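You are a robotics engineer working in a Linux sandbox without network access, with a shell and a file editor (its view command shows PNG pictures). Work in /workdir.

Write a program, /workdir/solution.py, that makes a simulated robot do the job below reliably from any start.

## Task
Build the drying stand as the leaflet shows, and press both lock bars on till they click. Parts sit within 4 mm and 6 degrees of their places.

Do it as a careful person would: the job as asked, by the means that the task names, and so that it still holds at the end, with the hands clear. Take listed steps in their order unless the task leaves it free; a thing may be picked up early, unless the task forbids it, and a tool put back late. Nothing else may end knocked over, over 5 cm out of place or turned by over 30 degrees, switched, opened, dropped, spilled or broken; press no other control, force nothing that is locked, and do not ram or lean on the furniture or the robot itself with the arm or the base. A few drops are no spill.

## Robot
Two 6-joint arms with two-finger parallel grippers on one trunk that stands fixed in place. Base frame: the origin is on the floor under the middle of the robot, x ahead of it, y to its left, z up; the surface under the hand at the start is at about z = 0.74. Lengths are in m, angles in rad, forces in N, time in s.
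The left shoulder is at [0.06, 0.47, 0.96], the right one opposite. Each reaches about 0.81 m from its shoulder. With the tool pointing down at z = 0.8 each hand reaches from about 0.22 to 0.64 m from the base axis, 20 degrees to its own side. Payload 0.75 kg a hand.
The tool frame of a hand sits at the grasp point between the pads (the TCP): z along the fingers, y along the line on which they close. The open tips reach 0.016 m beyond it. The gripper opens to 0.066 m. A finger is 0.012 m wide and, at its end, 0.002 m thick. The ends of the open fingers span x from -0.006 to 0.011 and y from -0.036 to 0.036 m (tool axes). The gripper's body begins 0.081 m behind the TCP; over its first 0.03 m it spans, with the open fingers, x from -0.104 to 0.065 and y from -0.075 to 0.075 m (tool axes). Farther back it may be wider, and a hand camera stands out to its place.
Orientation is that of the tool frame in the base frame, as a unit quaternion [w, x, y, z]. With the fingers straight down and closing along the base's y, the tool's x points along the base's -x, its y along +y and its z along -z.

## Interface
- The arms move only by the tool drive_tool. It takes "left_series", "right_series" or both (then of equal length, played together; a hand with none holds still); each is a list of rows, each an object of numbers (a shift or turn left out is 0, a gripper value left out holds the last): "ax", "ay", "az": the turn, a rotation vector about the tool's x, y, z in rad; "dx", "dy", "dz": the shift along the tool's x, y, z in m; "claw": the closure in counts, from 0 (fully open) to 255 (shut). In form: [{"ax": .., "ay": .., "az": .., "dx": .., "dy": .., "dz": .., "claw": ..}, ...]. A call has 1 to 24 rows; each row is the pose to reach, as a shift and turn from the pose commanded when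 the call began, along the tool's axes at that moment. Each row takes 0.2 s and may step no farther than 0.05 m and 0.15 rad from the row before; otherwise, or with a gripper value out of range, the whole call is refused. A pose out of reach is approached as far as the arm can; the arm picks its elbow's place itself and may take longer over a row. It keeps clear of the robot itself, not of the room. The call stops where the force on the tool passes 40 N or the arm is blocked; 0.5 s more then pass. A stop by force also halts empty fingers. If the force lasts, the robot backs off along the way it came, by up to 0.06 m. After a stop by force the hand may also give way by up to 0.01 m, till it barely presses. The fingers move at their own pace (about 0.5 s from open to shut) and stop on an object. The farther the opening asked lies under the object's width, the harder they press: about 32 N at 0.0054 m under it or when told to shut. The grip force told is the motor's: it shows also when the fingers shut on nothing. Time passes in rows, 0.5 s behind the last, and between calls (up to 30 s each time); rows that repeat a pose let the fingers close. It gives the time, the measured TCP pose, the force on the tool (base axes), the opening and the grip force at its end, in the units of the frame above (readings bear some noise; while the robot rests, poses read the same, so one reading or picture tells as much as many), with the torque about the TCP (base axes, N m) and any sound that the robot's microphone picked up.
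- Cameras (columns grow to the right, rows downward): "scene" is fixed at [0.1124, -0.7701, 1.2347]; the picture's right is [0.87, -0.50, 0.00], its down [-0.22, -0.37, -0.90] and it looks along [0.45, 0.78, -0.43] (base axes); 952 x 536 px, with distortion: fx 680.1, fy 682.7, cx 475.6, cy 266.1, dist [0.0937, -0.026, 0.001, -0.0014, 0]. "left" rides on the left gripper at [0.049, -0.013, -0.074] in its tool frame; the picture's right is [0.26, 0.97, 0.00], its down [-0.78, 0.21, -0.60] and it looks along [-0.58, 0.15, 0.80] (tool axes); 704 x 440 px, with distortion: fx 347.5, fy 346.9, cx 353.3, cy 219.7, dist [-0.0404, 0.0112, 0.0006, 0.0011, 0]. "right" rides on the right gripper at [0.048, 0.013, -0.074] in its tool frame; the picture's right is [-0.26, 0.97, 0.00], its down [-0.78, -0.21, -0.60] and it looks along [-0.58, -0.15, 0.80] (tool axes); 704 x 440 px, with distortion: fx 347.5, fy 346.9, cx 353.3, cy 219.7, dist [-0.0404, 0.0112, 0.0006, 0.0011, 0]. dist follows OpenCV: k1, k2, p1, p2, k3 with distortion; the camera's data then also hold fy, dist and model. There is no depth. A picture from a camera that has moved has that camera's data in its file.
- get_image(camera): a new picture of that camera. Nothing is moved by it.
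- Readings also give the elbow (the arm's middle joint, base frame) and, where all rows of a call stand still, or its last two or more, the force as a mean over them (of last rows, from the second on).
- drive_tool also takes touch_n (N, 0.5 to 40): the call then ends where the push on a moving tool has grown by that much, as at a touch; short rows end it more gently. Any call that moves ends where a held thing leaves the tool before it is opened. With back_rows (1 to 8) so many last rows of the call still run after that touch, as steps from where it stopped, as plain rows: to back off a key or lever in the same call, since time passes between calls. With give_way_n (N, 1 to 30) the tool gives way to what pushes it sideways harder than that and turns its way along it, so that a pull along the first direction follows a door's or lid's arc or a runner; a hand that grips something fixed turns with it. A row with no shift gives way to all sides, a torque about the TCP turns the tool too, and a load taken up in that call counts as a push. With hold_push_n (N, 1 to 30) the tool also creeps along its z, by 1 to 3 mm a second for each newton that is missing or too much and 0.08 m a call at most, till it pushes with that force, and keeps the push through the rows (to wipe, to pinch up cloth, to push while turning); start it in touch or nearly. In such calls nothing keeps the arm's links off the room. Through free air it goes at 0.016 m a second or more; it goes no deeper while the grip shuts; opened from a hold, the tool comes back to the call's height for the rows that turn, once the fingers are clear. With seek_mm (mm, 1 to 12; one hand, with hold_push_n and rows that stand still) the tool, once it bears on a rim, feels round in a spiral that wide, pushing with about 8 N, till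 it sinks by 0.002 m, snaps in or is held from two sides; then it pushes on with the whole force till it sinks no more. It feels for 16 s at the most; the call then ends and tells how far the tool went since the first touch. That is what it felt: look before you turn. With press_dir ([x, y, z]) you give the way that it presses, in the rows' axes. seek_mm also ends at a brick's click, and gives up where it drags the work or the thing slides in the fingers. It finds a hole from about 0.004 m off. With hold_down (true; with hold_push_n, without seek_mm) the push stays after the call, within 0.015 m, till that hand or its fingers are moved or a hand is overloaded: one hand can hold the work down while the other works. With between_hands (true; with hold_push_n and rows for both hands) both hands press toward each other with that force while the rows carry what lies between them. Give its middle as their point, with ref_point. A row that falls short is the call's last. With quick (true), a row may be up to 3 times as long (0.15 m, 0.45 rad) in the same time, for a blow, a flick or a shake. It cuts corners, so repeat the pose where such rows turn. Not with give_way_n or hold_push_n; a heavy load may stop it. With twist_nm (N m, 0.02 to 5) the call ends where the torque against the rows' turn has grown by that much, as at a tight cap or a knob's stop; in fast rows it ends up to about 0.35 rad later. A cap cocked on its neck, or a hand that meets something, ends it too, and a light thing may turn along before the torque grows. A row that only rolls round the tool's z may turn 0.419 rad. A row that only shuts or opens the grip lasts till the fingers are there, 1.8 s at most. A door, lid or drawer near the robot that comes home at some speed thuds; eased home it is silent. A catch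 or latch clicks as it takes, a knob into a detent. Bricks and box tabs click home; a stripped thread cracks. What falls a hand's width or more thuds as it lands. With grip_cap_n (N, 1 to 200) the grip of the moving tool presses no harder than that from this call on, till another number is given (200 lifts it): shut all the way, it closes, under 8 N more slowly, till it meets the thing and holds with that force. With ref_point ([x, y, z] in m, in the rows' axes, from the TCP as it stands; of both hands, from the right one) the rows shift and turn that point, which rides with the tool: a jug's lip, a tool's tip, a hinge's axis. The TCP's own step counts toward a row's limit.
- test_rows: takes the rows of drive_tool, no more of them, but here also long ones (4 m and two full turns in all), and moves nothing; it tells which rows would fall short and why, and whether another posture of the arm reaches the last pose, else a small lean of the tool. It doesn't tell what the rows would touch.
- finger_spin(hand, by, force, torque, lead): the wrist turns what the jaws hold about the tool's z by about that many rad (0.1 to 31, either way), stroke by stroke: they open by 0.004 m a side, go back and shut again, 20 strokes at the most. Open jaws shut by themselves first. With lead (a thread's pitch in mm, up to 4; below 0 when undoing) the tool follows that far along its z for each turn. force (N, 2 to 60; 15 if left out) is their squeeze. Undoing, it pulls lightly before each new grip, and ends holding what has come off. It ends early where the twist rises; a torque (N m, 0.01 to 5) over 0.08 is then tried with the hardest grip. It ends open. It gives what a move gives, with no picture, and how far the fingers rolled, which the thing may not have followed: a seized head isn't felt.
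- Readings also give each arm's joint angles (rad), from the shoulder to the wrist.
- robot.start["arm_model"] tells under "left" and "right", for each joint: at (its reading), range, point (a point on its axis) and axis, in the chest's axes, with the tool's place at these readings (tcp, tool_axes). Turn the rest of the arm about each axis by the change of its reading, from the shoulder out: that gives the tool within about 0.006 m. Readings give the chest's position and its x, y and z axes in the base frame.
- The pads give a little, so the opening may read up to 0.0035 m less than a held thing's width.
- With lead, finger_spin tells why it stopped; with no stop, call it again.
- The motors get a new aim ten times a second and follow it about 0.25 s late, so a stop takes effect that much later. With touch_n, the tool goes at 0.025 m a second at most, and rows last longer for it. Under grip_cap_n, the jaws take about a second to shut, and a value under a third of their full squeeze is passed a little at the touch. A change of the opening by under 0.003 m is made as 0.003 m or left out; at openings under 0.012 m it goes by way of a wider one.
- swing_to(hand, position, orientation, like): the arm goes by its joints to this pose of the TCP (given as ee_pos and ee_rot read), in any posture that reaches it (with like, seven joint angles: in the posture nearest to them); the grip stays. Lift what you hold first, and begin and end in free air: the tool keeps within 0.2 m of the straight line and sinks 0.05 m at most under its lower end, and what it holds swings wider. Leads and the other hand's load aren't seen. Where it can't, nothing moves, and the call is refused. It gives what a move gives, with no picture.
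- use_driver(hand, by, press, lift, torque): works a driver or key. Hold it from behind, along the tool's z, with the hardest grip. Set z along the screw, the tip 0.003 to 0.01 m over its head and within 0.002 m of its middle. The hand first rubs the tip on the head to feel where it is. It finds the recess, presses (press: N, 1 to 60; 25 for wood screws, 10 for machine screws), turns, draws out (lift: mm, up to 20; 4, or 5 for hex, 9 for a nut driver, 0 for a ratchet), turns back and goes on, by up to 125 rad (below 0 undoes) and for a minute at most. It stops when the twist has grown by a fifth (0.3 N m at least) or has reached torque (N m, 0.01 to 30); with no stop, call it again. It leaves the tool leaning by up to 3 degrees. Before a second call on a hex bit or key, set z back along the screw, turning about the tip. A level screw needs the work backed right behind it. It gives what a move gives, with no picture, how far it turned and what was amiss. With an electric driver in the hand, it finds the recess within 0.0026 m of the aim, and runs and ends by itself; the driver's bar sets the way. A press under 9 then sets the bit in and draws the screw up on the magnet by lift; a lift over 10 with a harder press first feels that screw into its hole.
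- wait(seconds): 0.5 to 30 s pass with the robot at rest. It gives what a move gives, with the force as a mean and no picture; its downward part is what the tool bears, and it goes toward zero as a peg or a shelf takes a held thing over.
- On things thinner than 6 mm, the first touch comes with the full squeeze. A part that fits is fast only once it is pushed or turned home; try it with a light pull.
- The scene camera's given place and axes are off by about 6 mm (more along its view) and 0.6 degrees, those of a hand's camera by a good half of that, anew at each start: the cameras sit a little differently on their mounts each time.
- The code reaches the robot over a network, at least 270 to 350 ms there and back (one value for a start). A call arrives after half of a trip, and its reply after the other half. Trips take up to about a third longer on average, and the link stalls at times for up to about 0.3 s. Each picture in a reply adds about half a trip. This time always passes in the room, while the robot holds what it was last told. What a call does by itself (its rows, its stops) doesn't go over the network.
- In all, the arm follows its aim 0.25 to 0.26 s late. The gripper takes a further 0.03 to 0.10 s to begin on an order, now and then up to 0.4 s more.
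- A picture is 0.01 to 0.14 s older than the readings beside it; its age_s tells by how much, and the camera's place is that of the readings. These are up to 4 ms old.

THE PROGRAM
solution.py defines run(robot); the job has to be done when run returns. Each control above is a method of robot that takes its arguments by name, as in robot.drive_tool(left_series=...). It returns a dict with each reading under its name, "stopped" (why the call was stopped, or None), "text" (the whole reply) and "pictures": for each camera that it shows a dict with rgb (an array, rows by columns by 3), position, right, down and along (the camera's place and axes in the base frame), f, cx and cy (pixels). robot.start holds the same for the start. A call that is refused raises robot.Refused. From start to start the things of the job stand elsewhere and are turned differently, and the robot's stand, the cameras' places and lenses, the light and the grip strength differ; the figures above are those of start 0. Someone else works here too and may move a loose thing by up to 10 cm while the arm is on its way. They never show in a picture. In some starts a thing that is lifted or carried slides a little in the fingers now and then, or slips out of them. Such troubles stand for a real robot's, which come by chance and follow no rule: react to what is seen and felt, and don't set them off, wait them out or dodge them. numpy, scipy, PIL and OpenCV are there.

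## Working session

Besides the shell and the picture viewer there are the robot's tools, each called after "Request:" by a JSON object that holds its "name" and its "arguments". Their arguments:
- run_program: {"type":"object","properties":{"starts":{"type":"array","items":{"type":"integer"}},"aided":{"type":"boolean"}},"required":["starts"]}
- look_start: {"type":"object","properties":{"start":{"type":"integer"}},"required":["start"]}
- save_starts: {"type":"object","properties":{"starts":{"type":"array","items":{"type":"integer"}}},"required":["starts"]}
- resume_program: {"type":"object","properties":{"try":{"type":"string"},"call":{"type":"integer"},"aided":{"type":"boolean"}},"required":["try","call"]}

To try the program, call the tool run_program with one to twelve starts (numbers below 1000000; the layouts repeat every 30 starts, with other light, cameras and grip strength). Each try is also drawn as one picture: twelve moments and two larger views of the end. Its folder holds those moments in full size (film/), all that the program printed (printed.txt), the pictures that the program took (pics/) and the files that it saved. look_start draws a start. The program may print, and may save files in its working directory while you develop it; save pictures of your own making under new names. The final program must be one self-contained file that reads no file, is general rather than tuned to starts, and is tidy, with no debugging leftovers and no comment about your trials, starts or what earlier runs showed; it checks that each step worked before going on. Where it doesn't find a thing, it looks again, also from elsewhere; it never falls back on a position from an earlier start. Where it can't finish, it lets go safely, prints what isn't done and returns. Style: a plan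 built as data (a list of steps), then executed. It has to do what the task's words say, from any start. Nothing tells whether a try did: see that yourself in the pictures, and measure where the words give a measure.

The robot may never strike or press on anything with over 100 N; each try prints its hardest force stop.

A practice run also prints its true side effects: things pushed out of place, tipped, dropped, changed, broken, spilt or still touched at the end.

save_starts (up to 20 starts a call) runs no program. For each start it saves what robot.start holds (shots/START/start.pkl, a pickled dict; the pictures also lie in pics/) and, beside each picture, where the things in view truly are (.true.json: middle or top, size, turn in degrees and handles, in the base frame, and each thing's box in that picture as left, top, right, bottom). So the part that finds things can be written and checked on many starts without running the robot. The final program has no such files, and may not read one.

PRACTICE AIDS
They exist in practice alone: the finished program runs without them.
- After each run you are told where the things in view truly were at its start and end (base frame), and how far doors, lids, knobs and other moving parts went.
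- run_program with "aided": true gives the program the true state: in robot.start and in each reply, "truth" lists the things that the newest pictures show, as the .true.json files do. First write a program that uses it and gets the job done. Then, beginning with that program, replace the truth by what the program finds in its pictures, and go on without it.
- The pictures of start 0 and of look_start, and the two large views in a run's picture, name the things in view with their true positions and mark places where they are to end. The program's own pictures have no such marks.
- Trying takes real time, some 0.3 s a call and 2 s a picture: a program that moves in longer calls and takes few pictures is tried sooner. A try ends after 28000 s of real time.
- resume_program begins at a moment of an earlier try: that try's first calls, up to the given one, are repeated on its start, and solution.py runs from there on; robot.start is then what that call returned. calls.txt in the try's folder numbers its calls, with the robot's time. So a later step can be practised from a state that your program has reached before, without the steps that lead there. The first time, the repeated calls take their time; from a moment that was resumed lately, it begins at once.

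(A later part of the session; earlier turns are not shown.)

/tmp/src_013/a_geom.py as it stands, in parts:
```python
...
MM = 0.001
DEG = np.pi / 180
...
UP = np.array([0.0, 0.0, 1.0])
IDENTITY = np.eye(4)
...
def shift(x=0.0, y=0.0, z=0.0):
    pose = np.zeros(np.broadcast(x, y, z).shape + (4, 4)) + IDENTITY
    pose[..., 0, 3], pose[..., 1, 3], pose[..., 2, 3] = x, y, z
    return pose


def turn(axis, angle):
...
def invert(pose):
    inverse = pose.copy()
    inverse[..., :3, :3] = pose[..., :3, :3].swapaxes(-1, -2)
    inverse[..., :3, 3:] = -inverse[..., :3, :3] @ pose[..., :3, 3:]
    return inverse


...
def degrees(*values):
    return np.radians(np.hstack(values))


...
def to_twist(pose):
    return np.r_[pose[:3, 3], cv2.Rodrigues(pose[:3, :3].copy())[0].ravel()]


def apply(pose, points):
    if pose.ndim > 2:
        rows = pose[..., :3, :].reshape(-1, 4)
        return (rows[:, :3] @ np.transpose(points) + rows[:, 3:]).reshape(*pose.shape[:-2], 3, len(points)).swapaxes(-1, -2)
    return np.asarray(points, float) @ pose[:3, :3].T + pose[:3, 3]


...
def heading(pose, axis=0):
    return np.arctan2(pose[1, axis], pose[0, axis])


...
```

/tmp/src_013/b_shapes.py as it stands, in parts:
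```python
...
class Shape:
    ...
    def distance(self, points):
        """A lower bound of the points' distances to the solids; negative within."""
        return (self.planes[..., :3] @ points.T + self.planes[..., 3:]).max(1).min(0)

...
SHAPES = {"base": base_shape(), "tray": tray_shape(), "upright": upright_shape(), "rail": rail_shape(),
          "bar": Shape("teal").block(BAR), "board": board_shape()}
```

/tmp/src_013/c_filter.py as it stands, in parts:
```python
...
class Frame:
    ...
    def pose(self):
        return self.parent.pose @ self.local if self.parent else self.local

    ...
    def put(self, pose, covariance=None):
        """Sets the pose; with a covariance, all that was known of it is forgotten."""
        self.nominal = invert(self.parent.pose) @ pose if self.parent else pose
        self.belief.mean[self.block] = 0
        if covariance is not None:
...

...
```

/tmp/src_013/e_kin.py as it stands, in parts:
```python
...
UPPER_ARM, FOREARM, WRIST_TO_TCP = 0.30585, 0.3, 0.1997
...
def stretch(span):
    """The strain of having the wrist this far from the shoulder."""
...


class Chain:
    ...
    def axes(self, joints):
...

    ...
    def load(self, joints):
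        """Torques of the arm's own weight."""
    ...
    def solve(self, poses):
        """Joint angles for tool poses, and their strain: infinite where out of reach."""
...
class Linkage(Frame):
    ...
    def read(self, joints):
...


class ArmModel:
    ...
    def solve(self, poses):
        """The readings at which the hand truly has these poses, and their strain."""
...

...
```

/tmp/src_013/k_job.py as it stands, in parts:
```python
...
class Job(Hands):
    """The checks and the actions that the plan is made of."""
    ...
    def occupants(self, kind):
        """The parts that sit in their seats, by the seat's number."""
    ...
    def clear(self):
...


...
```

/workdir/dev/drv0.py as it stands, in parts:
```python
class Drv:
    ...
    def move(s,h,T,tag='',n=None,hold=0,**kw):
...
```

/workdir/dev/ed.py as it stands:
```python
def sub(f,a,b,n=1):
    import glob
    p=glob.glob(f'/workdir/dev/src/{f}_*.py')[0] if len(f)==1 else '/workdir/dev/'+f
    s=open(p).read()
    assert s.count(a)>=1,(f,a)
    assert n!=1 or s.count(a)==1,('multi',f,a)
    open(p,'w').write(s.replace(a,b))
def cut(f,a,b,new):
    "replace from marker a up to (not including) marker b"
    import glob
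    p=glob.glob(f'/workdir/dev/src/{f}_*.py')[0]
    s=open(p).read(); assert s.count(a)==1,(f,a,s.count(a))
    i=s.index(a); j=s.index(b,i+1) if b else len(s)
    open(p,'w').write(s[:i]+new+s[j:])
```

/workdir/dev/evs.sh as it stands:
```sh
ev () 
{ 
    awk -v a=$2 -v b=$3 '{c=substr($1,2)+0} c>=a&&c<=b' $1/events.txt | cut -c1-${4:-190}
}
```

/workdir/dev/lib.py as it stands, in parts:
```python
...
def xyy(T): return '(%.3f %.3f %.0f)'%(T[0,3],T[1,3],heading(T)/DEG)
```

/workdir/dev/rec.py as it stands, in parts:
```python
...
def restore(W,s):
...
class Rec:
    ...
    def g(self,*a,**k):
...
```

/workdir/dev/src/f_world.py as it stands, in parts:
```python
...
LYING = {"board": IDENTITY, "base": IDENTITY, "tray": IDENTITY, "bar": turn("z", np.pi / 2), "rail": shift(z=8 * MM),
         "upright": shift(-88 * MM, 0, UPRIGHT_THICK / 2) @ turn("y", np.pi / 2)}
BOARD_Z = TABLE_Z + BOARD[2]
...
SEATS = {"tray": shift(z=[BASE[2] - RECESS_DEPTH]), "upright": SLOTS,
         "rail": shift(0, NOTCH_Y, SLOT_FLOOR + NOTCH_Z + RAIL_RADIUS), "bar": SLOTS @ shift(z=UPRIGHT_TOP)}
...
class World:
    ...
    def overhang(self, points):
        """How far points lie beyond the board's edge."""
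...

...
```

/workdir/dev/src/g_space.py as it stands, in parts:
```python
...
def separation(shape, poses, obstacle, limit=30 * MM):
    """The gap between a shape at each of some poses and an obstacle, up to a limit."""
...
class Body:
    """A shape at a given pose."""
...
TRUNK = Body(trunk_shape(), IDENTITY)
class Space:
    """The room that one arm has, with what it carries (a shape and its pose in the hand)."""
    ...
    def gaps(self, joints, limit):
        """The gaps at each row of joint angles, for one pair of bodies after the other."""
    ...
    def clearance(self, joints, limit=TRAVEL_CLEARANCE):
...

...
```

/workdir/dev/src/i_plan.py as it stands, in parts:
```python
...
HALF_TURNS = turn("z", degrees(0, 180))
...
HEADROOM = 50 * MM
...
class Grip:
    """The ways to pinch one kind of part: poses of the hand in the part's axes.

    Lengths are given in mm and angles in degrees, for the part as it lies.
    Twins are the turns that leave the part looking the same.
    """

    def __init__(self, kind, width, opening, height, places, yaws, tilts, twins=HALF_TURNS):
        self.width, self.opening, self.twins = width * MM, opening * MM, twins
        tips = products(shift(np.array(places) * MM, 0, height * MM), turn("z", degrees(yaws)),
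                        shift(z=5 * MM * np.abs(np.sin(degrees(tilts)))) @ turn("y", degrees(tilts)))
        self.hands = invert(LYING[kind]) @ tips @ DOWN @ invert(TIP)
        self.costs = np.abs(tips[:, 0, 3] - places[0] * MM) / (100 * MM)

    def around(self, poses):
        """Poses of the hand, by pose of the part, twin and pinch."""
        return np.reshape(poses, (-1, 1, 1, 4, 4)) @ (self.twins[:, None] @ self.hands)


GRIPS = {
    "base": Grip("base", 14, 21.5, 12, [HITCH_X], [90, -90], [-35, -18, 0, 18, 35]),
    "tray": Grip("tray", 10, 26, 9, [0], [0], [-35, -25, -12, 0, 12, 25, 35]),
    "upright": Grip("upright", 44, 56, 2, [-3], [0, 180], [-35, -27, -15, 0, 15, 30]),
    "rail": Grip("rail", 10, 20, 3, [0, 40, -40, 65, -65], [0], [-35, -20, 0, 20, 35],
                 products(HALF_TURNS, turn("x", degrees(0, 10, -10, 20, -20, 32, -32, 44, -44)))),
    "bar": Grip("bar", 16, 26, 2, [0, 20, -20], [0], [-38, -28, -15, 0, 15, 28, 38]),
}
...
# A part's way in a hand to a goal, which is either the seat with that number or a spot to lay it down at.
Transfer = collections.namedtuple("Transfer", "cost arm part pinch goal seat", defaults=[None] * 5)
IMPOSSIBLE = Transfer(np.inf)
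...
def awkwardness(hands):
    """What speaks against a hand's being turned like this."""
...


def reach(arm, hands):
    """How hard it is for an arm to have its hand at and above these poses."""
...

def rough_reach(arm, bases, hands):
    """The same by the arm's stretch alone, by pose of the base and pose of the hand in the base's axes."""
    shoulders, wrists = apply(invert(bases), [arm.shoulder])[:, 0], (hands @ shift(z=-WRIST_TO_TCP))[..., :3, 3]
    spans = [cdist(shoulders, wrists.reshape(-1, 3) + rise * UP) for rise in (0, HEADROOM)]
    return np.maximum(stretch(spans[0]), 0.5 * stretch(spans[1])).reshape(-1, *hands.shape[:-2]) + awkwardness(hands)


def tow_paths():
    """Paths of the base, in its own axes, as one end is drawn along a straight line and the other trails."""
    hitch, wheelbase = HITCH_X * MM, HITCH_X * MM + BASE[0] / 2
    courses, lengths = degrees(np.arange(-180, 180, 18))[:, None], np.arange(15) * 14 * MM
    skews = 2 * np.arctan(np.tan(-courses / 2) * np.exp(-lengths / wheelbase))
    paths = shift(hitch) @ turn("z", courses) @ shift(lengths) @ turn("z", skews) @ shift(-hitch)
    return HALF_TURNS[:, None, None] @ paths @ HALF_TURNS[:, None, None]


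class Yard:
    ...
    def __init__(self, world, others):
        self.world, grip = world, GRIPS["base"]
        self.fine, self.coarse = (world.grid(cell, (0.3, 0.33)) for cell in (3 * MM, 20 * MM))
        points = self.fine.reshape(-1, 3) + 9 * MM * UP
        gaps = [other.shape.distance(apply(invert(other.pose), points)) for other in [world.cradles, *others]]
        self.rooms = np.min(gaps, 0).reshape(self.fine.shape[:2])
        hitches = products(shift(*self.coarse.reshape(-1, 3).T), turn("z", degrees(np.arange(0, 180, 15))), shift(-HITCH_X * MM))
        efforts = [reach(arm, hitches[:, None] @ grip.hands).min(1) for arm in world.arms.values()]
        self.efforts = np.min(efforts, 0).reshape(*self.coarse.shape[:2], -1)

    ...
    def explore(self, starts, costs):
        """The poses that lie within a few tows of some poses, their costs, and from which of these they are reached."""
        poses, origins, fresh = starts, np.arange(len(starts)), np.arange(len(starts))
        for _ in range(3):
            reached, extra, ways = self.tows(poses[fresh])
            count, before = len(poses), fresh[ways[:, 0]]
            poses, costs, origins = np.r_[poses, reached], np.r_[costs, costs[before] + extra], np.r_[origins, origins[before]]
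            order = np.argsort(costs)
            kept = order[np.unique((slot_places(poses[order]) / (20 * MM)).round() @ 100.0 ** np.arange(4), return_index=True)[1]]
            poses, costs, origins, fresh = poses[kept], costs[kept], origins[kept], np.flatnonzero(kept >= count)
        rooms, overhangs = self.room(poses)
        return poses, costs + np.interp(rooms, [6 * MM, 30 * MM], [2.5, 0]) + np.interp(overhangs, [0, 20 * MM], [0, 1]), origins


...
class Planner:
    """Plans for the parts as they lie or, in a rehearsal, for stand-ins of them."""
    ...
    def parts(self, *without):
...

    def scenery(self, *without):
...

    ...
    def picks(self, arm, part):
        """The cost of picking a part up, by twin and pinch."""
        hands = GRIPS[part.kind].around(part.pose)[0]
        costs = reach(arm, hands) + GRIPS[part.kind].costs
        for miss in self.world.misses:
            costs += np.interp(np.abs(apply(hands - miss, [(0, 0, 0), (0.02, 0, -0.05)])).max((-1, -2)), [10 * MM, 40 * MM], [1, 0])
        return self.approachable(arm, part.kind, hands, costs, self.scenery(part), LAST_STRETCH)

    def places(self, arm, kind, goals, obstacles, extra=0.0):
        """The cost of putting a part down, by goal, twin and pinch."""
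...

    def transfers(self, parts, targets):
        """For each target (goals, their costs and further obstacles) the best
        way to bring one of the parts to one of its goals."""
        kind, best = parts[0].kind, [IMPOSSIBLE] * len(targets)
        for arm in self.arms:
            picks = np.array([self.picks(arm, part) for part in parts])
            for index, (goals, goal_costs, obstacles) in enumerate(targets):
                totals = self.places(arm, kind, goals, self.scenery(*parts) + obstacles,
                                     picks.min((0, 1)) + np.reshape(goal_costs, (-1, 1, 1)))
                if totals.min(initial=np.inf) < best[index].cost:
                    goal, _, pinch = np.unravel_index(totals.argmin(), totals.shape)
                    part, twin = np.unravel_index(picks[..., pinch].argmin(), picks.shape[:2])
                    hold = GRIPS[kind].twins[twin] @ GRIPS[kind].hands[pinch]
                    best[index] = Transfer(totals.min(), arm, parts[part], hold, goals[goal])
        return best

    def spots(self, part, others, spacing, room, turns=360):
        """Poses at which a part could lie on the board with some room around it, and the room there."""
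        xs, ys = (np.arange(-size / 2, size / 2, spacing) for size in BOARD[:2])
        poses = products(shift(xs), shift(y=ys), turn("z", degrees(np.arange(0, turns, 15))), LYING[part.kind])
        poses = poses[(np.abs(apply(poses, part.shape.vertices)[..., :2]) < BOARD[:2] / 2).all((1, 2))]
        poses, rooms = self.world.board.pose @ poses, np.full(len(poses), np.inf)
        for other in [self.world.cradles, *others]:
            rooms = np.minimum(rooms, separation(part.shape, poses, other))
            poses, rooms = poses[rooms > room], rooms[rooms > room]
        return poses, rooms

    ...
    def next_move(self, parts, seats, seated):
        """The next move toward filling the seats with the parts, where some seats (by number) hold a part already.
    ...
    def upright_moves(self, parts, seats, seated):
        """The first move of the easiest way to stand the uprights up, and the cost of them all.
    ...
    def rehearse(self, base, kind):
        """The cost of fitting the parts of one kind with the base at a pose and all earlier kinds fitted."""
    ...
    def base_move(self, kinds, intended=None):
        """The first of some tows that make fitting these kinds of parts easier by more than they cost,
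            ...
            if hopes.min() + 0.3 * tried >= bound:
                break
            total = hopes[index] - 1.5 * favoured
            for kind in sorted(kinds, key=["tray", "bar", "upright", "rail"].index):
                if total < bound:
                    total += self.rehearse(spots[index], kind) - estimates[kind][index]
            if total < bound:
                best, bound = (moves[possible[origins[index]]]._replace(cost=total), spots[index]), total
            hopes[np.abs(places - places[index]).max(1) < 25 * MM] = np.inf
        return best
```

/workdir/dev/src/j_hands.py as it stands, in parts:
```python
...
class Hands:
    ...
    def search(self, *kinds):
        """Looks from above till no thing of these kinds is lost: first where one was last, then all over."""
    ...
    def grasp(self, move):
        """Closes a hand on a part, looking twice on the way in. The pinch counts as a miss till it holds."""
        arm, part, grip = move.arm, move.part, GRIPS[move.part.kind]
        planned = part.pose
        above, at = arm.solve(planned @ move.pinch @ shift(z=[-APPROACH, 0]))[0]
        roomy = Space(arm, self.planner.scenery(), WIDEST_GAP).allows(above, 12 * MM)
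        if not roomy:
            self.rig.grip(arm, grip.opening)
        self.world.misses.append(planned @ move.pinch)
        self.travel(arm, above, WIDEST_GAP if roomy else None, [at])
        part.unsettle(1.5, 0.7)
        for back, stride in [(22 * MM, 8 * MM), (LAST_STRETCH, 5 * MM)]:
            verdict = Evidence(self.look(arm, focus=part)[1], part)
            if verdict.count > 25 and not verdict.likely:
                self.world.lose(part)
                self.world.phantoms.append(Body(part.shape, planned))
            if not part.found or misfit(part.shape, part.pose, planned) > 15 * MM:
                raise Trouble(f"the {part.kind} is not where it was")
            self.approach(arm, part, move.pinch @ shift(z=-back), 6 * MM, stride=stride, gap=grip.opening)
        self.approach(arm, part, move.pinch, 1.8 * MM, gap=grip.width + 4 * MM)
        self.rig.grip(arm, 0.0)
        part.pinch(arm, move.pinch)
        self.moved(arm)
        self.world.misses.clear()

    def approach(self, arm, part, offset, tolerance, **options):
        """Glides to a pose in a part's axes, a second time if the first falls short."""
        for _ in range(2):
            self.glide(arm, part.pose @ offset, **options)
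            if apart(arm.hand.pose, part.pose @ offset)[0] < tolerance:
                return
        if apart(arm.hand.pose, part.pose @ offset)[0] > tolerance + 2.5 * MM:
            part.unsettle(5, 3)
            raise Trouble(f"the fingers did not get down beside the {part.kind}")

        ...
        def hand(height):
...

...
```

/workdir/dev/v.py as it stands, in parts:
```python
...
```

View /workdir/dev/m0.png

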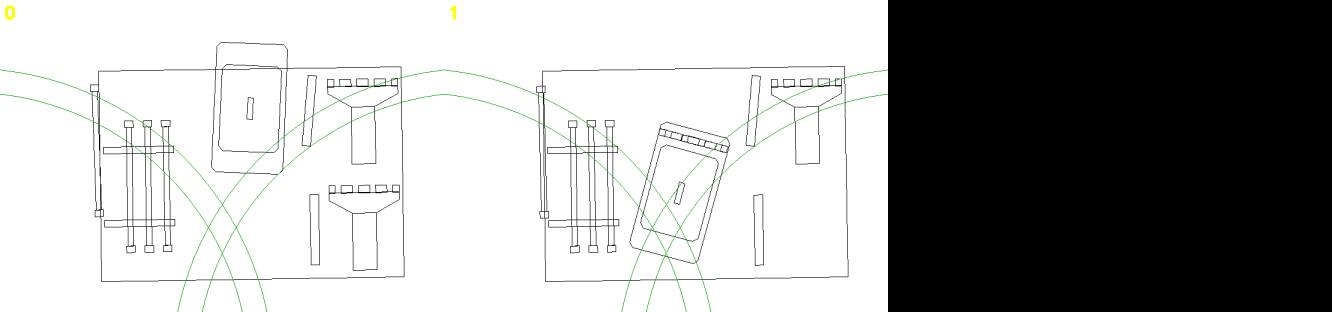

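```bash
cd /workdir/dev && cat > t.py <<'E'
from v import *
d=load('015_start96')
np.set_printoptions(precision=1)
for k in (22,28):
    W=restore(World(),d['looks'][k]['after']); P=Planner(W)
    print(k,xyy(W.base.pose),[P.rehearse(W.base.pose,kd) for kd in ('upright','rail','bar')] if k==22 else '')
    seats=W.base.pose@SEATS['upright']; g=GRIPS['upright']
    obs=P.scenery(*[p for p in W.parts if p.kind=='upright'])+[Body(SHAPES['upright'],seats[0],'up')]
    for a in P.arms:
        H=g.around(seats[1])[0]; R=reach(a,H)
        for tw,pi in np.argwhere(R<9):
            print(a.name,tw,pi,'%.1f'%R[tw,pi],[(b,getattr(o,'kind',None) or i,c.round(1)) for b in (0,.035,.07) for i,o in enumerate(obs) for c in [1e3*min(x[0] for x in list(Space(a,[o],0.056).gaps(a.solve(H[tw,pi]@shift(z=-b))[0],0.01))[:-1])] if c<9],[(1e3*Space(a,[],0.056).clearance(a.solve(H[tw,pi]@shift(z=-b))[0],0.02)[0]).round(1) for b in (0,.035,.07)])
E
python t.py | sed 's/np.float64//g' | cut -c1-200
```

```text
22 (0.393 -0.025 -15) [(30.941037615330266), (1.374476470419543), (3.286451719613926)]
left 0 3 2.0 [(0, 0, (-39.4)), (0.035, 0, (-44.4)), (0.07, 0, (-64.5))] [(-44.7), (-61.3), (-80.0)]
left 0 4 1.0 [(0, 0, (-19.0)), (0.035, 0, (-38.8)), (0.07, 0, (-31.6))] [(-38.1), (-41.3), (-32.1)]
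left 0 5 0.7 [(0, 0, (-15.4)), (0.035, 0, (-1.5))] [(-17.6), (0.0), (17.7)]
left 0 6 0.3 [(0, 0, (-29.2)), (0.035, 0, (-9.1))] [(-27.8), (-7.7), (12.4)]
left 0 7 0.5 [(0, 0, (-49.5)), (0.035, 0, (-34.0)), (0.07, 0, (-18.1))] [(-49.4), (-33.5), (-17.5)]
left 0 8 0.7 [(0, 0, (-62.9)), (0.035, 0, (-75.5)), (0.07, 0, (-66.4))] [(-83.1), (-75.3), (-66.1)]
left 0 9 1.1 [(0, 0, (-60.4)), (0, 1, (-24.5)), (0.035, 0, (-84.5)), (0.035, 1, (-20.0)), (0.07, 0, (-105.6)), (0.07, 1, (-10.0))] [(-77.3), (-103.3), (-124.9)]
right 0 4 2.8 [(0, 0, (-16.3)), (0.035, 0, (-35.6)), (0.07, 0, (-31.6))] [(-23.0), (-41.7), (-32.5)]
right 0 5 0.9 [(0, 0, (-11.1)), (0.035, 0, (-1.5))] [(-18.7), (-1.0), (16.6)]
right 0 6 0.5 [(0, 0, (-29.2)), (0.035, 0, (-9.1))] [(-28.7), (-8.5), (11.8)]
right 0 7 1.1 [(0, 0, (-49.5)), (0.035, 0, (-34.0)), (0.07, 0, (-18.1))] [(-50.3), (-34.3), (-18.2)]
right 0 8 2.7 [(0, 0, (-62.9)), (0.035, 0, (-75.5)), (0.07, 0, (-66.4))] [(-72.1), (-76.1), (-66.8)]
right 1 6 5.9 [(0, 'up', (7.8)), (0.035, 'up', (-15.0)), (0.07, 'up', (-19.3))] [(20.0), (20.0), (20.0)]
28 (0.393 -0.025 -15) 
left 0 3 2.1 [(0, 0, (-39.7)), (0.035, 0, (-44.5)), (0.07, 0, (-64.3))] [(-44.6), (-61.2), (-80.1)]
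left 0 4 1.0 [(0, 0, (-18.5)), (0.035, 0, (-38.7)), (0.07, 0, (-31.8))] [(-37.9), (-41.3), (-32.1)]
left 0 5 0.7 [(0, 0, (-15.3)), (0.035, 0, (-1.7))] [(-17.5), (0.1), (17.7)]
left 0 6 0.3 [(0, 0, (-29.5)), (0.035, 0, (-9.4))] [(-28.4), (-8.3), (11.8)]
left 0 7 0.5 [(0, 0, (-49.6)), (0.035, 0, (-34.3)), (0.07, 0, (-18.4))] [(-50.0), (-34.1), (-18.1)]
left 0 8 0.7 [(0, 0, (-62.8)), (0.035, 0, (-75.9)), (0.07, 0, (-66.8))] [(-83.3), (-75.9), (-66.8)]
left 0 9 1.1 [(0, 0, (-59.9)), (0, 1, (-24.8)), (0.035, 0, (-84.7)), (0.035, 1, (-20.4)), (0.07, 0, (-105.1)), (0.07, 1, (-9.8))] [(-76.6), (-102.7), (-125.1)]
right 0 4 2.9 [(0, 0, (-16.2)), (0.035, 0, (-35.1)), (0.07, 0, (-31.9))] [(-22.1), (-42.0), (-32.8)]
right 0 5 1.0 [(0, 0, (-10.9)), (0.035, 0, (-1.8))] [(-19.1), (-1.4), (16.2)]
right 0 6 0.5 [(0, 0, (-29.5)), (0.035, 0, (-9.4))] [(-28.8), (-8.5), (11.7)]
right 0 7 1.2 [(0, 0, (-49.6)), (0.035, 0, (-34.3)), (0.07, 0, (-18.4))] [(-50.3), (-34.3), (-18.2)]
right 0 8 2.7 [(0, 0, (-62.8)), (0.035, 0, (-75.9)), (0.07, 0, (-66.8))] [(-71.2), (-76.1), (-66.8)]
right 1 6 6.3 [(0, 'up', (8.0)), (0.035, 'up', (-15.0)), (0.07, 'up', (-19.4))] [(20.0), (20.0), (20.0)]
```

```bash
cd /workdir/dev && cat > bm.py <<'E'
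"bm.py RUN looks: replay base_move"
from v import *
d=load(sys.argv[1].replace('_','_start'))
_r=Planner.rehearse; log=[]
def r(self,base,kind):
    c=_r(self,base,kind); k=xyy(base)
    if not log or log[-1][0]!=k: log.append([k])
    log[-1].append('%s%.1f'%(kind[0],c)); return c
Planner.rehearse=r
it=None
for k in map(int,sys.argv[2:]):
    W=restore(World(),d['looks'][k]['after']); P=Planner(W); log.clear(); t=time.time()
    m,it=P.base_move(('upright','rail','bar'),it)
    print(k,'%.0fs'%(time.time()-t),len(log),'->',m and (round(m.cost,1),xyy(m.goal[-1]),xyy(it))); print('   ','; '.join(' '.join(x) for x in log[:14]))
E
python bm.py 015_96 13 16 19 22
```

```text
13 122s 41 -> (np.float64(35.2), '(0.368 -0.044 -2)', '(0.361 -0.030 4)')
    (0.550 -0.051 -2) u7.9 r7.4 b60.0; (0.368 -0.044 -2) b3.3 u30.7 r1.7; (0.371 -0.025 -10) b1.9 u30.8 r1.3; (0.410 -0.046 -2) b60.0; (0.361 -0.030 4) b0.9 u30.7 r1.5; (0.308 -0.015 -5) b0.5 u30.7 r0.9; (0.397 -0.021 -4) b3.1 u30.8; (0.309 -0.034 -12) b0.5 u30.7 r0.9; (0.443 -0.026 -9) b1.5 u31.8; (0.304 -0.031 2) b0.4 u30.7 r1.1; (0.343 -0.031 -14) b0.5 u30.7 r1.1; (0.325 -0.046 -5) b0.4 u30.7 r1.4; (0.438 -0.047 -2) b33.1; (0.328 -0.023 9) b0.4 u30.7 r1.3
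16 91s 35 -> (np.float64(19.6), '(0.387 -0.028 -12)', '(0.392 -0.045 -49)')
    (0.363 -0.044 -3) u30.7 r1.5 b3.3; (0.364 -0.029 4) b1.4 u30.7 r1.4; (0.363 -0.037 -7) b1.8 u30.7 r1.3; (0.387 -0.028 -12) b2.9 u30.8; (0.358 -0.050 0) b32.7; (0.391 -0.045 -3) b6.9 u30.7; (0.349 -0.022 -13) b1.2 u30.7; (0.416 -0.039 -8) b30.4; (0.350 -0.009 0) b0.5 u30.7; (0.384 -0.007 0) b0.7 u30.8; (0.442 -0.037 -11) b30.5; (0.399 -0.021 7) b1.2 u30.7; (0.360 -0.065 7) b33.9; (0.350 -0.063 -13) b34.0
19 70s 33 -> (np.float64(18.0), '(0.396 -0.026 -15)', '(0.401 -0.043 -52)')
    (0.387 -0.030 -12) u30.8 r1.4 b2.8; (0.383 -0.047 -39) b7.5 u31.0; (0.401 -0.043 -52) b7.8 u3.7 r2.6; (0.360 -0.029 -10) b2.1 u30.7; (0.368 -0.009 -3) b0.5 u30.8; (0.390 -0.038 -9) b5.4 u30.7; (0.348 -0.047 -2) b1.7 u30.7; (0.415 -0.036 -12) b30.3; (0.361 -0.042 -21) b3.5 u30.7; (0.384 -0.023 -15) b3.2 u30.9; (0.355 -0.020 7) b0.5 u30.7; (0.338 -0.000 -1) b0.5 u30.7; (0.416 -0.018 -4) b1.4 u31.1; (0.378 -0.058 2) b33.9
22 87s 41 -> None
    (0.393 -0.025 -15) u30.9 r1.4 b3.3; (0.396 -0.052 -41) b30.5; (0.372 -0.047 -28) b3.8 u30.8; (0.368 -0.028 -11) b2.5 u30.7; (0.399 -0.033 -12) b5.2 u30.8; (0.366 -0.048 -2) b3.8 u30.7; (0.354 -0.015 3) b0.5 u30.7; (0.398 -0.048 -5) b36.6; (0.364 -0.005 -8) b1.1 u30.9; (0.359 -0.039 7) b0.8 u30.7; (0.433 -0.029 -12) b30.5; (0.335 -0.051 1) b30.4; (0.374 -0.067 5) b33.9; (0.431 -0.051 -6) b32.7
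```

```bash
cd /workdir/dev && cat > t.py <<'E'
from v import *
d=load('015_start96')
np.set_printoptions(precision=1)
W=restore(World(),d['looks'][22]['after']); P=Planner(W)
W.base.put(shift(0.443,-0.026,W.base.pose[2,3])@turn('z',-9*DEG))
print([P.rehearse(W.base.pose,kd) for kd in ('upright','rail','bar')])
seats=W.base.pose@SEATS['upright']; g=GRIPS['upright']
ups=[p for p in W.parts if p.kind=='upright']
for a in P.arms:
    for u in ups: print(a.name,'pick',u.pose[:2,3]*1e3,P.picks(a,u).min(0))
    for i in (0,1):
        for other in ([],[Body(SHAPES['upright'],seats[1-i],'up')]):
            print(a.name,'place',i,len(other),P.places(a,'upright',seats[i],P.scenery(*ups)+other)[0].min(0))
obs=P.scenery(*ups)+[Body(SHAPES['upright'],seats[0],'up')]
for a in P.arms:
        H=g.around(seats[1])[0]; R=reach(a,H)
        for tw,pi in np.argwhere(R<9):
          if pi in (4,5,6):  print(a.name,tw,pi,'%.1f'%R[tw,pi],[(b,getattr(o,'kind',None) or i,c.round(1)) for b in (0,.035,.07) for i,o in enumerate(obs) for c in [1e3*min(x[0] for x in list(Space(a,[o],0.056).gaps(a.solve(H[tw,pi]@shift(z=-b))[0],0.01))[:-1])] if c<9],[(1e3*Space(a,[],0.056).clearance(a.solve(H[tw,pi]@shift(z=-b))[0],0.02)[0]).round(1) for b in (0,.035,.07)])
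E
python t.py | sed 's/np.float64//g' | cut -c1-200
```

```text
[(31.762789361511384), (2.2165670909939097), (1.5147569607414297)]
left pick [ 446.8 -262.3] [inf inf inf inf inf inf inf inf inf inf inf inf]
left pick [ 249.6 -265.2] [inf inf inf inf inf inf inf inf inf inf inf inf]
left place 0 0 [inf inf inf inf inf 1.5 1.2 1.4 inf inf inf inf]
left place 0 1 [inf inf inf inf inf inf inf inf inf inf inf inf]
left place 1 0 [inf inf inf inf inf inf inf inf inf inf inf inf]
left place 1 1 [inf inf inf inf inf inf inf inf inf inf inf inf]
right pick [ 446.8 -262.3] [ 1.   0.6  0.2 -0.   1.5  inf  inf  inf  1.7  0.3  0.1  0.5]
right pick [ 249.6 -265.2] [ inf  0.6  0.5  0.1 -0.   0.1  1.8  1.3  0.2  0.1  inf  inf]
right place 0 0 [inf inf inf inf inf 1.7 1.3 1.8 inf inf inf inf]
right place 0 1 [inf inf inf inf inf inf inf inf inf inf inf inf]
right place 1 0 [inf inf inf inf inf inf inf inf inf inf inf inf]
right place 1 1 [inf inf inf inf inf inf inf inf inf inf inf inf]
left 0 4 1.0 [(0, 0, (1.4)), (0.035, 0, (-5.1)), (0.07, 0, (-27.6))] [(-9.3), (-24.4), (-31.8)]
left 0 5 0.7 [(0.035, 0, (1.7))] [(5.2), (0.3), (17.9)]
left 0 6 0.3 [(0, 0, (-24.0)), (0.035, 0, (-9.3))] [(-25.8), (-7.8), (12.3)]
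right 0 4 1.4 [(0, 0, (1.4)), (0.035, 0, (-5.1)), (0.07, 0, (-24.6))] [(-2.9), (-11.4), (-32.9)]
right 0 5 0.7 [(0.035, 0, (3.9))] [(16.3), (-1.3), (16.3)]
right 0 6 0.3 [(0, 0, (-24.0)), (0.035, 0, (-9.3))] [(-24.9), (-8.9), (11.3)]
```

```bash
cd /workdir/dev && . ./evs.sh; ev ../runs/015_start108 274 300 150; ev ../runs/015_start100 0 40 150 | head -24; ev ../runs/015_start115 203 232 150; ev ../runs/015_start90 303 316 150
```

```text
c274 L57 t591   look r 0.2s  
c274 L58 t591 grasp left bar#4 cost 0.8 lean 38 roll -0
c277 L58 t600   look l 0.3s  
c278 L59 t604     glide err [-0.4 -0.9  0.6] F [ 0. -1. -2.] gap 25.5 
c279 L59 t604   look l 0.1s  
c280 L60 t606     glide err [ 1.9 -1.5  0.7] F [ 3. -3. -1.] gap 25.5 
c281 L60 t608     glide err [ 1.9 -0.9  4.2] F [-1.  2.  1.] gap 19.6 
c282 L60 t609     glide err [ 2.2 -0.8  3.7] F [-2.  4.  3.] gap 19.9 
c282 L60 t609 TROUBLE the fingers did not get down beside the bar
c282 L60 t609 back_off left
c283 L60 t612     glide err [ 0.  -0.7 -0.2] F [ 2. -3. -2.] gap 19.6 
c283 L60 t612 grasp left bar#4 cost 1.8 lean 38 roll -0
c285 L60 t614   look l 0.3s  
c286 L61 t617     glide err [-1.  -0.5 -0.5] F [ 2. -2. -1.] gap 25.8 
c287 L61 t617   look l 0.1s  
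c288 L62 t619     glide err [ 2.  -0.9  0.8] F [ 4. -5. -2.] gap 25.8 
c289 L62 t621     glide err [3.8 0.2 4. ] F [-4.  5.  3.] gap 19.9 
c290 L62 t622     glide err [ 4.  -0.1  3.7] F [-4.  6.  4.] gap 19.9 
c290 L62 t622 TROUBLE the fingers did not get down beside the bar
c290 L62 t622 back_off left
c291 L62 t625     glide err [-0.4  0.5 -1.3] F [ 4. -4. -1.] gap 19.9 
c291 L62 t625 grasp left bar#4 cost 2.2 lean -38 roll 0
c294 L62 t634   look l 0.2s  
c295 L63 t638     glide err [ 0.2 -0.3 -0.1] F [ 4. -4. -1.] gap 26.0 
c296 L63 t638   look l 0.1s  
c297 L64 t640     glide err [-0.8  0.2 -0.6] F [ 1. -0. -1.] gap 26.0 
c298 L64 t642     glide err [1.  0.3 2. ] F [-0.  1.  0.] gap 19.9 
c299 L64 t643     glide err [ 0.8 -0.4  2.3] F [ 4. -4. -1.] gap 19.9 
c4 L0 t2   look l+r 0.2s   LOST:board LOST:base LOST:tray LOST:upright LOST:upright LO
c7 L1 t10   look r 0.1s   LOST:board LOST:base LOST:tray LOST:upright LOST:upright LO
c7 L2 t10   FOUND board base tray bar rail rail rail
c9 L2 t16   look r 0.6s bas0:0.53/193 rai8:0.43/93  LOST:upright LOST:upright LOST:bar LOST:rail
c9 L3 t16   FOUND upright upright bar
c11 L3 t22   look r 0.7s rai6:0.49/74 rai8:0.51/68  LOST:rail
c13 L4 t29   look r 0.5s   LOST:rail
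c15 L5 t35   look r 0.4s   LOST:rail
c17 L6 t41   look r 0.2s   LOST:rail
c21 L7 t57   look r 0.3s   LOST:rail
c25 L8 t70   look l 0.5s upr3:0.53/23  LOST:rail
c28 L9 t80   look l 0.3s   LOST:rail
c28 L10 t80   FOUND rail[-47. 285.   3.]
c30 L10 t86   look l 0.5s upr3:0.43/20 
c34 L11 t101   look l 0.3s  
c34 L12 t101 grasp right tray#1 cost 1.9 lean 35 roll -0
c36 L12 t106   look r 0.2s  
c37 L13 t109     glide err [-0.7 -2.3 -0. ] F [-4. -3. -2.] gap 26.0 
c38 L13 t109   look r 0.2s  
c39 L14 t112     glide err [-0.5 -0.  -0.1] F [-1.  0. -1.] gap 26.0 
c40 L14 t114     glide err [-0.6 -1.4 -1.2] F [-3. -3. -1.] gap 14.0 
c203 L45 t522     glide err [0.5 0.7 1.2] F [-0.  0. -0.] gap 13.5 
c205 L45 t525     glide err [ 0.3  0.3 -0.3] F [-2.  1. -2.] gap 8.6 rai[-88.3 175.9 -129.3|0.1 0.1 10.4]
c206 L45 t527     glide err [-0.6 -0.   1.1] F [-10.   4.  -1.] gap 8.6 rai[-60.9 180.8 -86.8|0.3 0.2 10.3]
c206 L45 t527 insert left [ 0.    -0.016  0.155]
c207 L45 t533 STOP stopped in row 20 (left hand): the held thing left the tool; the commanded pose is now the measured one
c208 L45 t534 TROUBLE the rail is not between the fingers
c208 L45 t534 back_off left
c209 L45 t536     glide err [-0.7  1.3  1.4] F [-5.  6. -2.] gap 0.0 
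c212 L45 t545   look l 0.4s bar5:0.49/27  LOST:rail
c212 L46 t545   FOUND rail[38. 50. 26.]
c212 L46 t545 grasp left rail#7 cost 2.0 lean 5 roll -32
c214 L46 t554   look l 0.5s bar5:0.23/32 
c215 L47 t557     glide err [-1.4 -1.  -1.7] F [ 8. -6. -1.] gap 19.8 
c216 L47 t557   look l 0.3s bar5:0.17/37 
c217 L48 t560     glide err [-1.3  1.1 -1. ] F [-1.  1. -1.] gap 19.8 
c218 L48 t561     glide err [-0.8  1.4 -0.6] F [-4.  4. -1.] gap 13.9 
c219 L48 t563 TROUBLE the rail is not between the fingers
c219 L48 t563 back_off left
c220 L48 t566     glide err [ 0.5  1.  -0.2] F [ 0.  0. -1.] gap 0.0 
c222 L48 t570   look l 0.4s   LOST:rail
c222 L49 t570   FOUND rail[-61.  40.  18.]
c222 L49 t570 grasp left rail#7 cost 0.7 lean 26 roll 10
c224 L49 t576   look l 0.2s  
c224 L50 t576 TROUBLE the rail is not where it was
c224 L50 t576 grasp left rail#7 cost 1.0 lean 36 roll 0
c226 L50 t579   look l 0.2s  
c227 L51 t582     glide err [-0.6  0.7 -0.5] F [-1. -0. -0.] gap 20.1 
c228 L51 t582   look l 0.2s  
c229 L52 t585     glide err [ 0.2  0.2 -0.5] F [ 3. -1. -1.] gap 20.1 
c230 L52 t587     glide err [-0.7  0.7 -0.2] F [-0.  1. -1.] gap 14.2 
c232 L52 t590     glide err [0.4 0.2 0.4] F [ 1. -2. -2.] gap 8.6 rai[-88.6 -12.9 -111.7|-0.6 -0.6 -88.6]
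c303 L63 t654     glide err [-0.4  0.1 -0.1] F [-1.  4. -0.] gap 26.1 
c304 L63 t656     glide err [ 0.1 -0.5 -0.7] F [-1.  5. -2.] gap 20.1 
c306 L63 t659     glide err [-0.9  0.6 -0.7] F [-2.  5.  0.] gap 14.9 bar[-34.0 157.7 -150.0|0.3 -0.3 20.3]
c307 L63 t661 STOP stopped in row 7 (left hand): the held thing left the tool; the commanded pose is now the measured one
c308 L63 t662     glide err [-1.1 -1.   1.1] F [-1.  4. -1.] gap 0.0 
c308 L63 t662 back_off left
c309 L63 t665     glide err [-0.6  0.9  0.1] F [-2.  4. -1.] gap 0.0 
c314 L63 t680   look l 0.2s   LOST:bar
c314 L64 t680   FOUND bar[-153.  113.   -0.]
c314 L64 t680 grasp left bar#5 cost 2.6 lean 15 roll 0
```

```bash
cd /workdir/dev && cat > mv.py <<'E'
from v import *
import re
for f in sorted(glob.glob('../runs/01[2-9]_start*')+glob.glob('../runs/02*_start*')):
    if not os.path.exists(f+'/events.txt'): continue
    ev=open(f+'/events.txt').read().split('\n'); d=None
    for k,l in enumerate(ev):
        if 'not where it was' in l:
            g=[x for x in ev[:k] if ' grasp ' in x][-1]; i=int(re.search(r'#(\d+)',g).group(1)); L0=int(g.split()[1][1:])
            nx=[x for x in ev[k:] if ' grasp ' in x and '#%d'%i in x]
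            if not nx: continue
            L1=int(nx[0].split()[1][1:])
            try: d=d or load(f.split('/')[-1])
            except Exception: break
            try: W0=restore(World(),d['looks'][L0]['before']); W1=restore(World(),d['looks'][L1]['after'])
            except Exception: break
            a,b=(invert(W.board.pose)@W.parts[i].pose@invert(LYING[W.parts[i].kind]) for W in (W0,W1)); p=W1.parts[i]
            print(f[8:],p.kind,xyy(a),'->',xyy(b),'d %.0f'%(1e3*np.linalg.norm((a-b)[:3,3])),'gap %.0f'%(1e3*min(separation(p.shape,p.pose[None],o,0.1)[0] for o in W1.parts if o is not p and o.found)),nx[0].split()[7])
E
python mv.py
```

```text
012_start41 bar (-0.104 -0.118 0) -> (-0.097 -0.199 -17) d 81 gap 91 1.6
012_start43 upright (-0.093 -0.209 0) -> (-0.026 -0.172 2) d 77 gap 24 3.1
012_start50 rail (-0.019 0.269 -4) -> (-0.021 0.259 0) d 10 gap 49 0.9
013_start77 upright (0.103 -0.208 0) -> (0.123 -0.185 -2) d 31 gap 37 2.7
013_start86 upright (-0.093 -0.209 0) -> (-0.036 -0.165 -7) d 72 gap 7 0.7
015_start115 rail (-0.061 0.039 84) -> (-0.055 0.039 81) d 13 gap -0 1.0
015_start119 bar (-0.105 0.116 0) -> (-0.078 0.114 -0) d 28 gap 23 0.5
015_start90 tray (-0.105 0.000 -88) -> (-0.134 0.008 -88) d 30 gap 19 5.5
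```

```bash
cd /workdir/dev && cat > e3.py <<'E'
from ed import *
sub('i','[-35, -27, -15, 0, 15, 30])','[-35, -27, -15, 0, 15, 30, 40])')
cut('i','def rough_reach(','def tow_paths','''def rough_reach(arm, bases, hands):
    """The same by the arm's stretch and the trunk alone, by pose of the base and pose of the hand in the base's axes."""
    shoulders, poses = apply(invert(bases), [arm.shoulder])[:, 0], hands.reshape(-1, 4, 4)
    spans = [cdist(shoulders, (poses @ shift(z=-WRIST_TO_TCP))[:, :3, 3] + rise * UP) for rise in (0, HEADROOM)]
    costs = np.maximum(stretch(spans[0]), 0.5 * stretch(spans[1])) + awkwardness(poses)
    points, (front, _, top) = apply(poses, arm.hand.shape.probes), TRUNK.shape.solids[0].max(0) + 12 * MM
    low = points[..., 2] < top - BOARD_Z
    for index in np.flatnonzero(low.any(1)):
        costs[apply(bases, points[index, low[index]])[..., 0].min(1) < front, index] = np.inf
    return costs.reshape(-1, *hands.shape[:-2])


''')
sub('i','''            hopes[np.abs(places - places[index]).max(1) < 25 * MM] = np.inf
''','''            letdown = np.clip(total - hopes[index], 0, 10)
            hopes += np.interp(np.abs(places - places[index]).max(1), [25 * MM, 70 * MM], [0.3 * letdown, 0], left=np.inf)
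''')
sub('j','tolerance + 2.5 * MM','tolerance + 4 * MM')
E
python e3.py; timeout 560 python bm.py 015_96 13 16 22
```

```text
13 17s 4 -> (np.float64(7.6), '(0.387 -0.078 7)', '(0.309 -0.034 -12)')
    (0.550 -0.051 -2) u7.8 r7.4 b60.0; (0.368 -0.044 -2) b3.3 u2.6 r1.7; (0.443 -0.026 -9) b1.5 u3.5 r2.3; (0.309 -0.034 -12) b0.5 u2.7 r0.9
16 9s 2 -> (np.float64(5.1), '(0.346 -0.031 -8)', '(0.346 -0.031 -8)')
    (0.363 -0.044 -3) u2.6 r1.5 b3.3; (0.346 -0.031 -8) b1.1 u2.6 r1.2
22 9s 2 -> (np.float64(4.7), '(0.356 -0.029 -9)', '(0.356 -0.029 -9)')
    (0.393 -0.025 -15) u3.0 r1.4 b3.3; (0.356 -0.029 -9) b1.1 u2.6 r1.2
```

```bash
cd /workdir/dev && cat > dist.py <<'E'
"dist.py RUNS...: displace the next part at random, count dead ends"
from v import *
import re
rng=np.random.default_rng(0); C=collections.Counter(); dead=[]
class J: pass
for run in sys.argv[2:]:
    nm=run.replace('_','_start'); d=load(nm)
    for g in [x for x in open(f'../runs/{nm}/events.txt') if ' grasp ' in x and 'base#' not in x]:
        i=int(re.search(r'#(\d+)',g).group(1)); L=int(g.split()[1][1:])
        W=restore(World(),d['looks'][L-1]['after']); P=Planner(W); p=W.parts[i]; j=J(); j.world=W; j.planner=P
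        if p.parent or not p.found: continue
        pose0=p.pose
        for rep in range(1 if p.kind=='rail' else 2):
            for _ in range(200):
                a=rng.uniform(0,6.28); r=rng.uniform(0.025,0.1); m=apply(pose0,p.shape.middle)
                T=shift(r*np.cos(a),r*np.sin(a))@shift(*m)@turn('z',rng.uniform(-20,20)*DEG)@shift(*-m)@pose0
                V=apply(T,p.shape.vertices)
                if W.overhang(V).max()<(0.04 if p.kind=='rail' else 0.015) and min(separation(p.shape,T[None],o,0.1)[0] for o in [*W.parts,*([W.cradles] if p.kind!='rail' else [])] if o is not p)>0.008 and W.base.shape.distance(apply(invert(W.base.pose),V)).min()>0.008: break
            else: continue
            p.put(T)
            seated=Job.occupants(j,p.kind); loose=[q for q in P.parts(*seated.values()) if q.kind==p.kind]
            if p.kind=='upright': cost=P.upright_moves(loose,W.base.pose@SEATS[p.kind],seated)[1]
            else: cost=P.next_move([p],W.base.pose@SEATS[p.kind],seated).cost
            C[p.kind,bool(cost<25)]+=1
            if not cost<25:
                pk=min(P.picks(a,p).min() for a in P.arms); rc=min(reach(a,GRIPS[p.kind].around(p.pose)).min() for a in P.arms)
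                dead.append((nm,L-1,i,T)); print(run,p.kind,xyy(shift(*apply(T,p.shape.middle))@turn('z',heading(T@invert(LYING[p.kind])))),'pick %.1f reach %.1f'%(pk,rc),'gap %.0f'%(1e3*separation(p.shape,T[None],W.base,0.2)[0]),flush=True)
            p.put(pose0)
print(sorted(C.items())); pickle.dump(dead,open(sys.argv[1],'wb'))
E
(timeout 550 python dist.py /tmp/dead1.pkl 015_90 015_101 015_104 015_107 015_108 > o1.txt 2>&1 &); timeout 550 python dist.py /tmp/dead2.pkl 015_100 015_103 015_110 015_115 015_119; sleep 5; cat o1.txt
```

```text
015_100 bar (0.480 -0.005 11) pick inf reach 0.1 gap 12
015_103 bar (0.433 0.171 3) pick inf reach -0.0 gap 11
015_110 rail (0.395 0.174 10) pick inf reach -0.0 gap 105
015_115 bar (0.331 -0.088 -19) pick inf reach -0.0 gap 21
015_115 bar (0.376 0.096 5) pick inf reach -0.0 gap 10
015_119 bar (0.341 0.001 16) pick inf reach -0.0 gap 12
015_119 bar (0.390 0.012 11) pick inf reach 0.0 gap 10
[(('bar', False), 6), (('bar', True), 18), (('rail', False), 1), (('rail', True), 19), (('tray', True), 10), (('upright', True), 30)]
[(('bar', True), 30), (('rail', True), 20), (('tray', True), 12), (('upright', True), 26)]
```

```bash
cd /workdir/dev && grep -n "def products" -A8 src/a_geom.py; grep -n "\.costs\|\.around(\|\.pinch\b" src/*.py dry.py rec.py | cut -c1-170
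```

```text
52:def products(*factors):
53-    """All products of one pose from each factor, as one stack of poses."""
54-    poses = IDENTITY[None]
55-    for factor in factors:
56-        poses = (poses[:, None] @ np.reshape(factor, (-1, 4, 4))).reshape(-1, 4, 4)
57-    return poses
58-
59-
60-def batches(array, size=10000):
src/i_plan.py:28:        self.costs = np.abs(tips[:, 0, 3] - places[0] * MM) / (100 * MM)
src/i_plan.py:218:        hands = GRIPS[part.kind].around(part.pose)[0]
src/i_plan.py:219:        costs = reach(arm, hands) + GRIPS[part.kind].costs
src/i_plan.py:226:        hands = GRIPS[kind].around(goals)
src/i_plan.py:262:        hands = GRIPS[part.kind].around(spots)
src/i_plan.py:336:        picks = np.array([reach(arm, grip.around(parts)).min(1) + grip.costs for arm in self.arms])[:, :, None, None]
src/i_plan.py:339:            places = np.array([rough_reach(arm, batch, grip.around(SEATS[kind])).min(2) for arm in self.arms])[:, None]
src/i_plan.py:353:            joints = move.arm.solve(path @ move.pinch)[0]
src/j_hands.py:134:        above, at = arm.solve(planned @ move.pinch @ shift(z=[-APPROACH, 0]))[0]
src/j_hands.py:138:        self.world.misses.append(planned @ move.pinch)
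src/j_hands.py:148:            self.approach(arm, part, move.pinch @ shift(z=-back), 6 * MM, stride=stride, gap=grip.opening)
src/j_hands.py:149:        self.approach(arm, part, move.pinch, 1.8 * MM, gap=grip.width + 4 * MM)
src/j_hands.py:151:        part.pinch(arm, move.pinch)
rec.py:45:        H=x.part.pose@x.pinch
```

```bash
cd /workdir/dev && cat > e3.py <<'E'
from ed import *
cut('i','''    Twins are the turns that leave''','''        tips = products''','''    Twins are the turns that leave the part looking the same. With a roll, the
    hand comes from aside, and the pads square the part as they close.
    """

    def __init__(self, kind, width, opening, height, places, yaws, tilts, twins=HALF_TURNS, rolls=(0,)):
        self.width, self.opening, self.twins = width * MM, opening * MM, twins
        pivot = invert(LYING[kind]) @ shift(z=2 * height * MM)
        self.rolls = pivot @ shift(z=(width / 2 + 2) * MM * np.abs(np.sin(degrees(rolls)))) @ turn("x", degrees(rolls)) @ invert(pivot)
''')
sub('i','''        self.costs = np.abs(tips[:, 0, 3] - places[0] * MM) / (100 * MM)
''','''        self.costs = np.abs(tips[:, 0, 3] - places[0] * MM) / (100 * MM) + np.abs(rolls)[:, None, None] / ROLL_DIV
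''')
sub('i','[-38, -28, -15, 0, 15, 28, 38]),','[-38, -28, -15, 0, 15, 28, 38], rolls=(0, 12, -12, 21, -21)),')
sub('i','''"cost arm part pinch goal seat", defaults=[None] * 5)''','''"cost arm part pinch goal seat roll", defaults=[None] * 5 + [IDENTITY])''')
sub('i','''by twin and pinch."""
        hands = GRIPS[part.kind].around(part.pose)[0]
        costs = reach(arm, hands) + GRIPS[part.kind].costs
''','''by roll, twin and pinch."""
        grip = GRIPS[part.kind]
        hands = grip.around(part.pose @ grip.rolls)
        costs = reach(arm, hands) + grip.costs
''')
cut('i','''        kind, best = parts[0].kind, [IMPOSSIBLE]''','''    def spots(''','''        kind, grip, best = parts[0].kind, GRIPS[parts[0].kind], [IMPOSSIBLE] * len(targets)
        for arm in self.arms:
            picks = np.array([self.picks(arm, part) for part in parts])
            for index, (goals, goal_costs, obstacles) in enumerate(targets):
                totals = self.places(arm, kind, goals, self.scenery(*parts) + obstacles,
                                     picks.min((0, 1, 2)) + np.reshape(goal_costs, (-1, 1, 1)))
                if totals.min(initial=np.inf) < best[index].cost:
                    goal, _, pinch = np.unravel_index(totals.argmin(), totals.shape)
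                    part, roll, twin = np.unravel_index(picks[..., pinch].argmin(), picks.shape[:3])
                    hold = grip.twins[twin] @ grip.hands[pinch]
                    best[index] = Transfer(totals.min(), arm, parts[part], hold, goals[goal], roll=grip.rolls[roll])
        return best

''')
sub('i','.min(1) + grip.costs for arm','.min(1) + grip.costs[0] for arm')
sub('i','ROLL_DIV','6')
sub('j','''        planned = part.pose
        above, at = arm.solve(planned @ move.pinch @''','''        planned, offset = part.pose, move.roll @ move.pinch
        above, at = arm.solve(planned @ offset @''')
sub('j','misses.append(planned @ move.pinch)','misses.append(planned @ offset)')
sub('j','part, move.pinch @ shift(z=-back)','part, offset @ shift(z=-back)')
sub('j','part, move.pinch, 1.8','part, offset, 1.8')
sub('j','''        part.pinch(arm, move.pinch)
''','''        part.put(part.pose @ move.roll)
        part.pinch(arm, move.pinch)
''')
# yard
sub('i','for other in [world.cradles, *others]]','for other in [TRUNK, world.cradles, *others]]')
sub('i','np.interp(overhangs, [0, 20 * MM], [0, 1]), origins','np.interp(overhangs, [0, 20 * MM, 40 * MM], [0, 1, 5]), origins')
E
python e3.py; grep -n "def degrees" -A3 src/a_geom.py; grep -n "def put" -A12 src/c_filter.py; cat > t.py <<'E'
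from v import *
class J: pass
for nm,L,i,T in pickle.load(open('/tmp/dead2.pkl','rb')):
    d=load(nm); W=restore(World(),d['looks'][L]['after']); P=Planner(W); p=W.parts[i]; j=J(); j.world=W; j.planner=P
    p.put(T); m=P.next_move([p],W.base.pose@SEATS[p.kind],Job.occupants(j,p.kind))
    print(nm,p.kind,m.cost,m.seat,np.degrees(to_twist(m.roll)[3:]))
    if p.kind=='rail': print([xyy(q.pose) for q in W.parts if q.kind=='rail' and not q.parent])
E
python t.py
```

```text
64:def degrees(*values):
65-    return np.radians(np.hstack(values))
66-
67-
81:    def put(self, pose, covariance=None):
82-        """Sets the pose; with a covariance, all that was known of it is forgotten."""
83-        self.nominal = invert(self.parent.pose) @ pose if self.parent else pose
84-        self.belief.mean[self.block] = 0
85-        if covariance is not None:
86-            self.belief.substitute(self.block, 0)
87-            self.loosen(covariance)
88-
89-    def loosen(self, covariance):
90-        self.belief.cov[self.block, self.block] += covariance
91-
92-
015_start100 bar 4.296180131294054 0 [-0. 12.  0.]
015_start103 bar 5.32198437717477 0 [-0. 21.  0.]
015_start110 rail inf 1 [0. 0. 0.]
['(0.397 0.094 1)', '(0.396 0.128 1)', '(0.395 0.174 10)']
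015_start115 bar 3.379427934436718 0 [  0. -12.   0.]
015_start115 bar 2.2300425401741903 1 [-0. 12.  0.]
015_start119 bar 2.9754237109527955 0 [-0. 12.  0.]
015_start119 bar 3.1277335683986145 1 [-0. 12.  0.]
```

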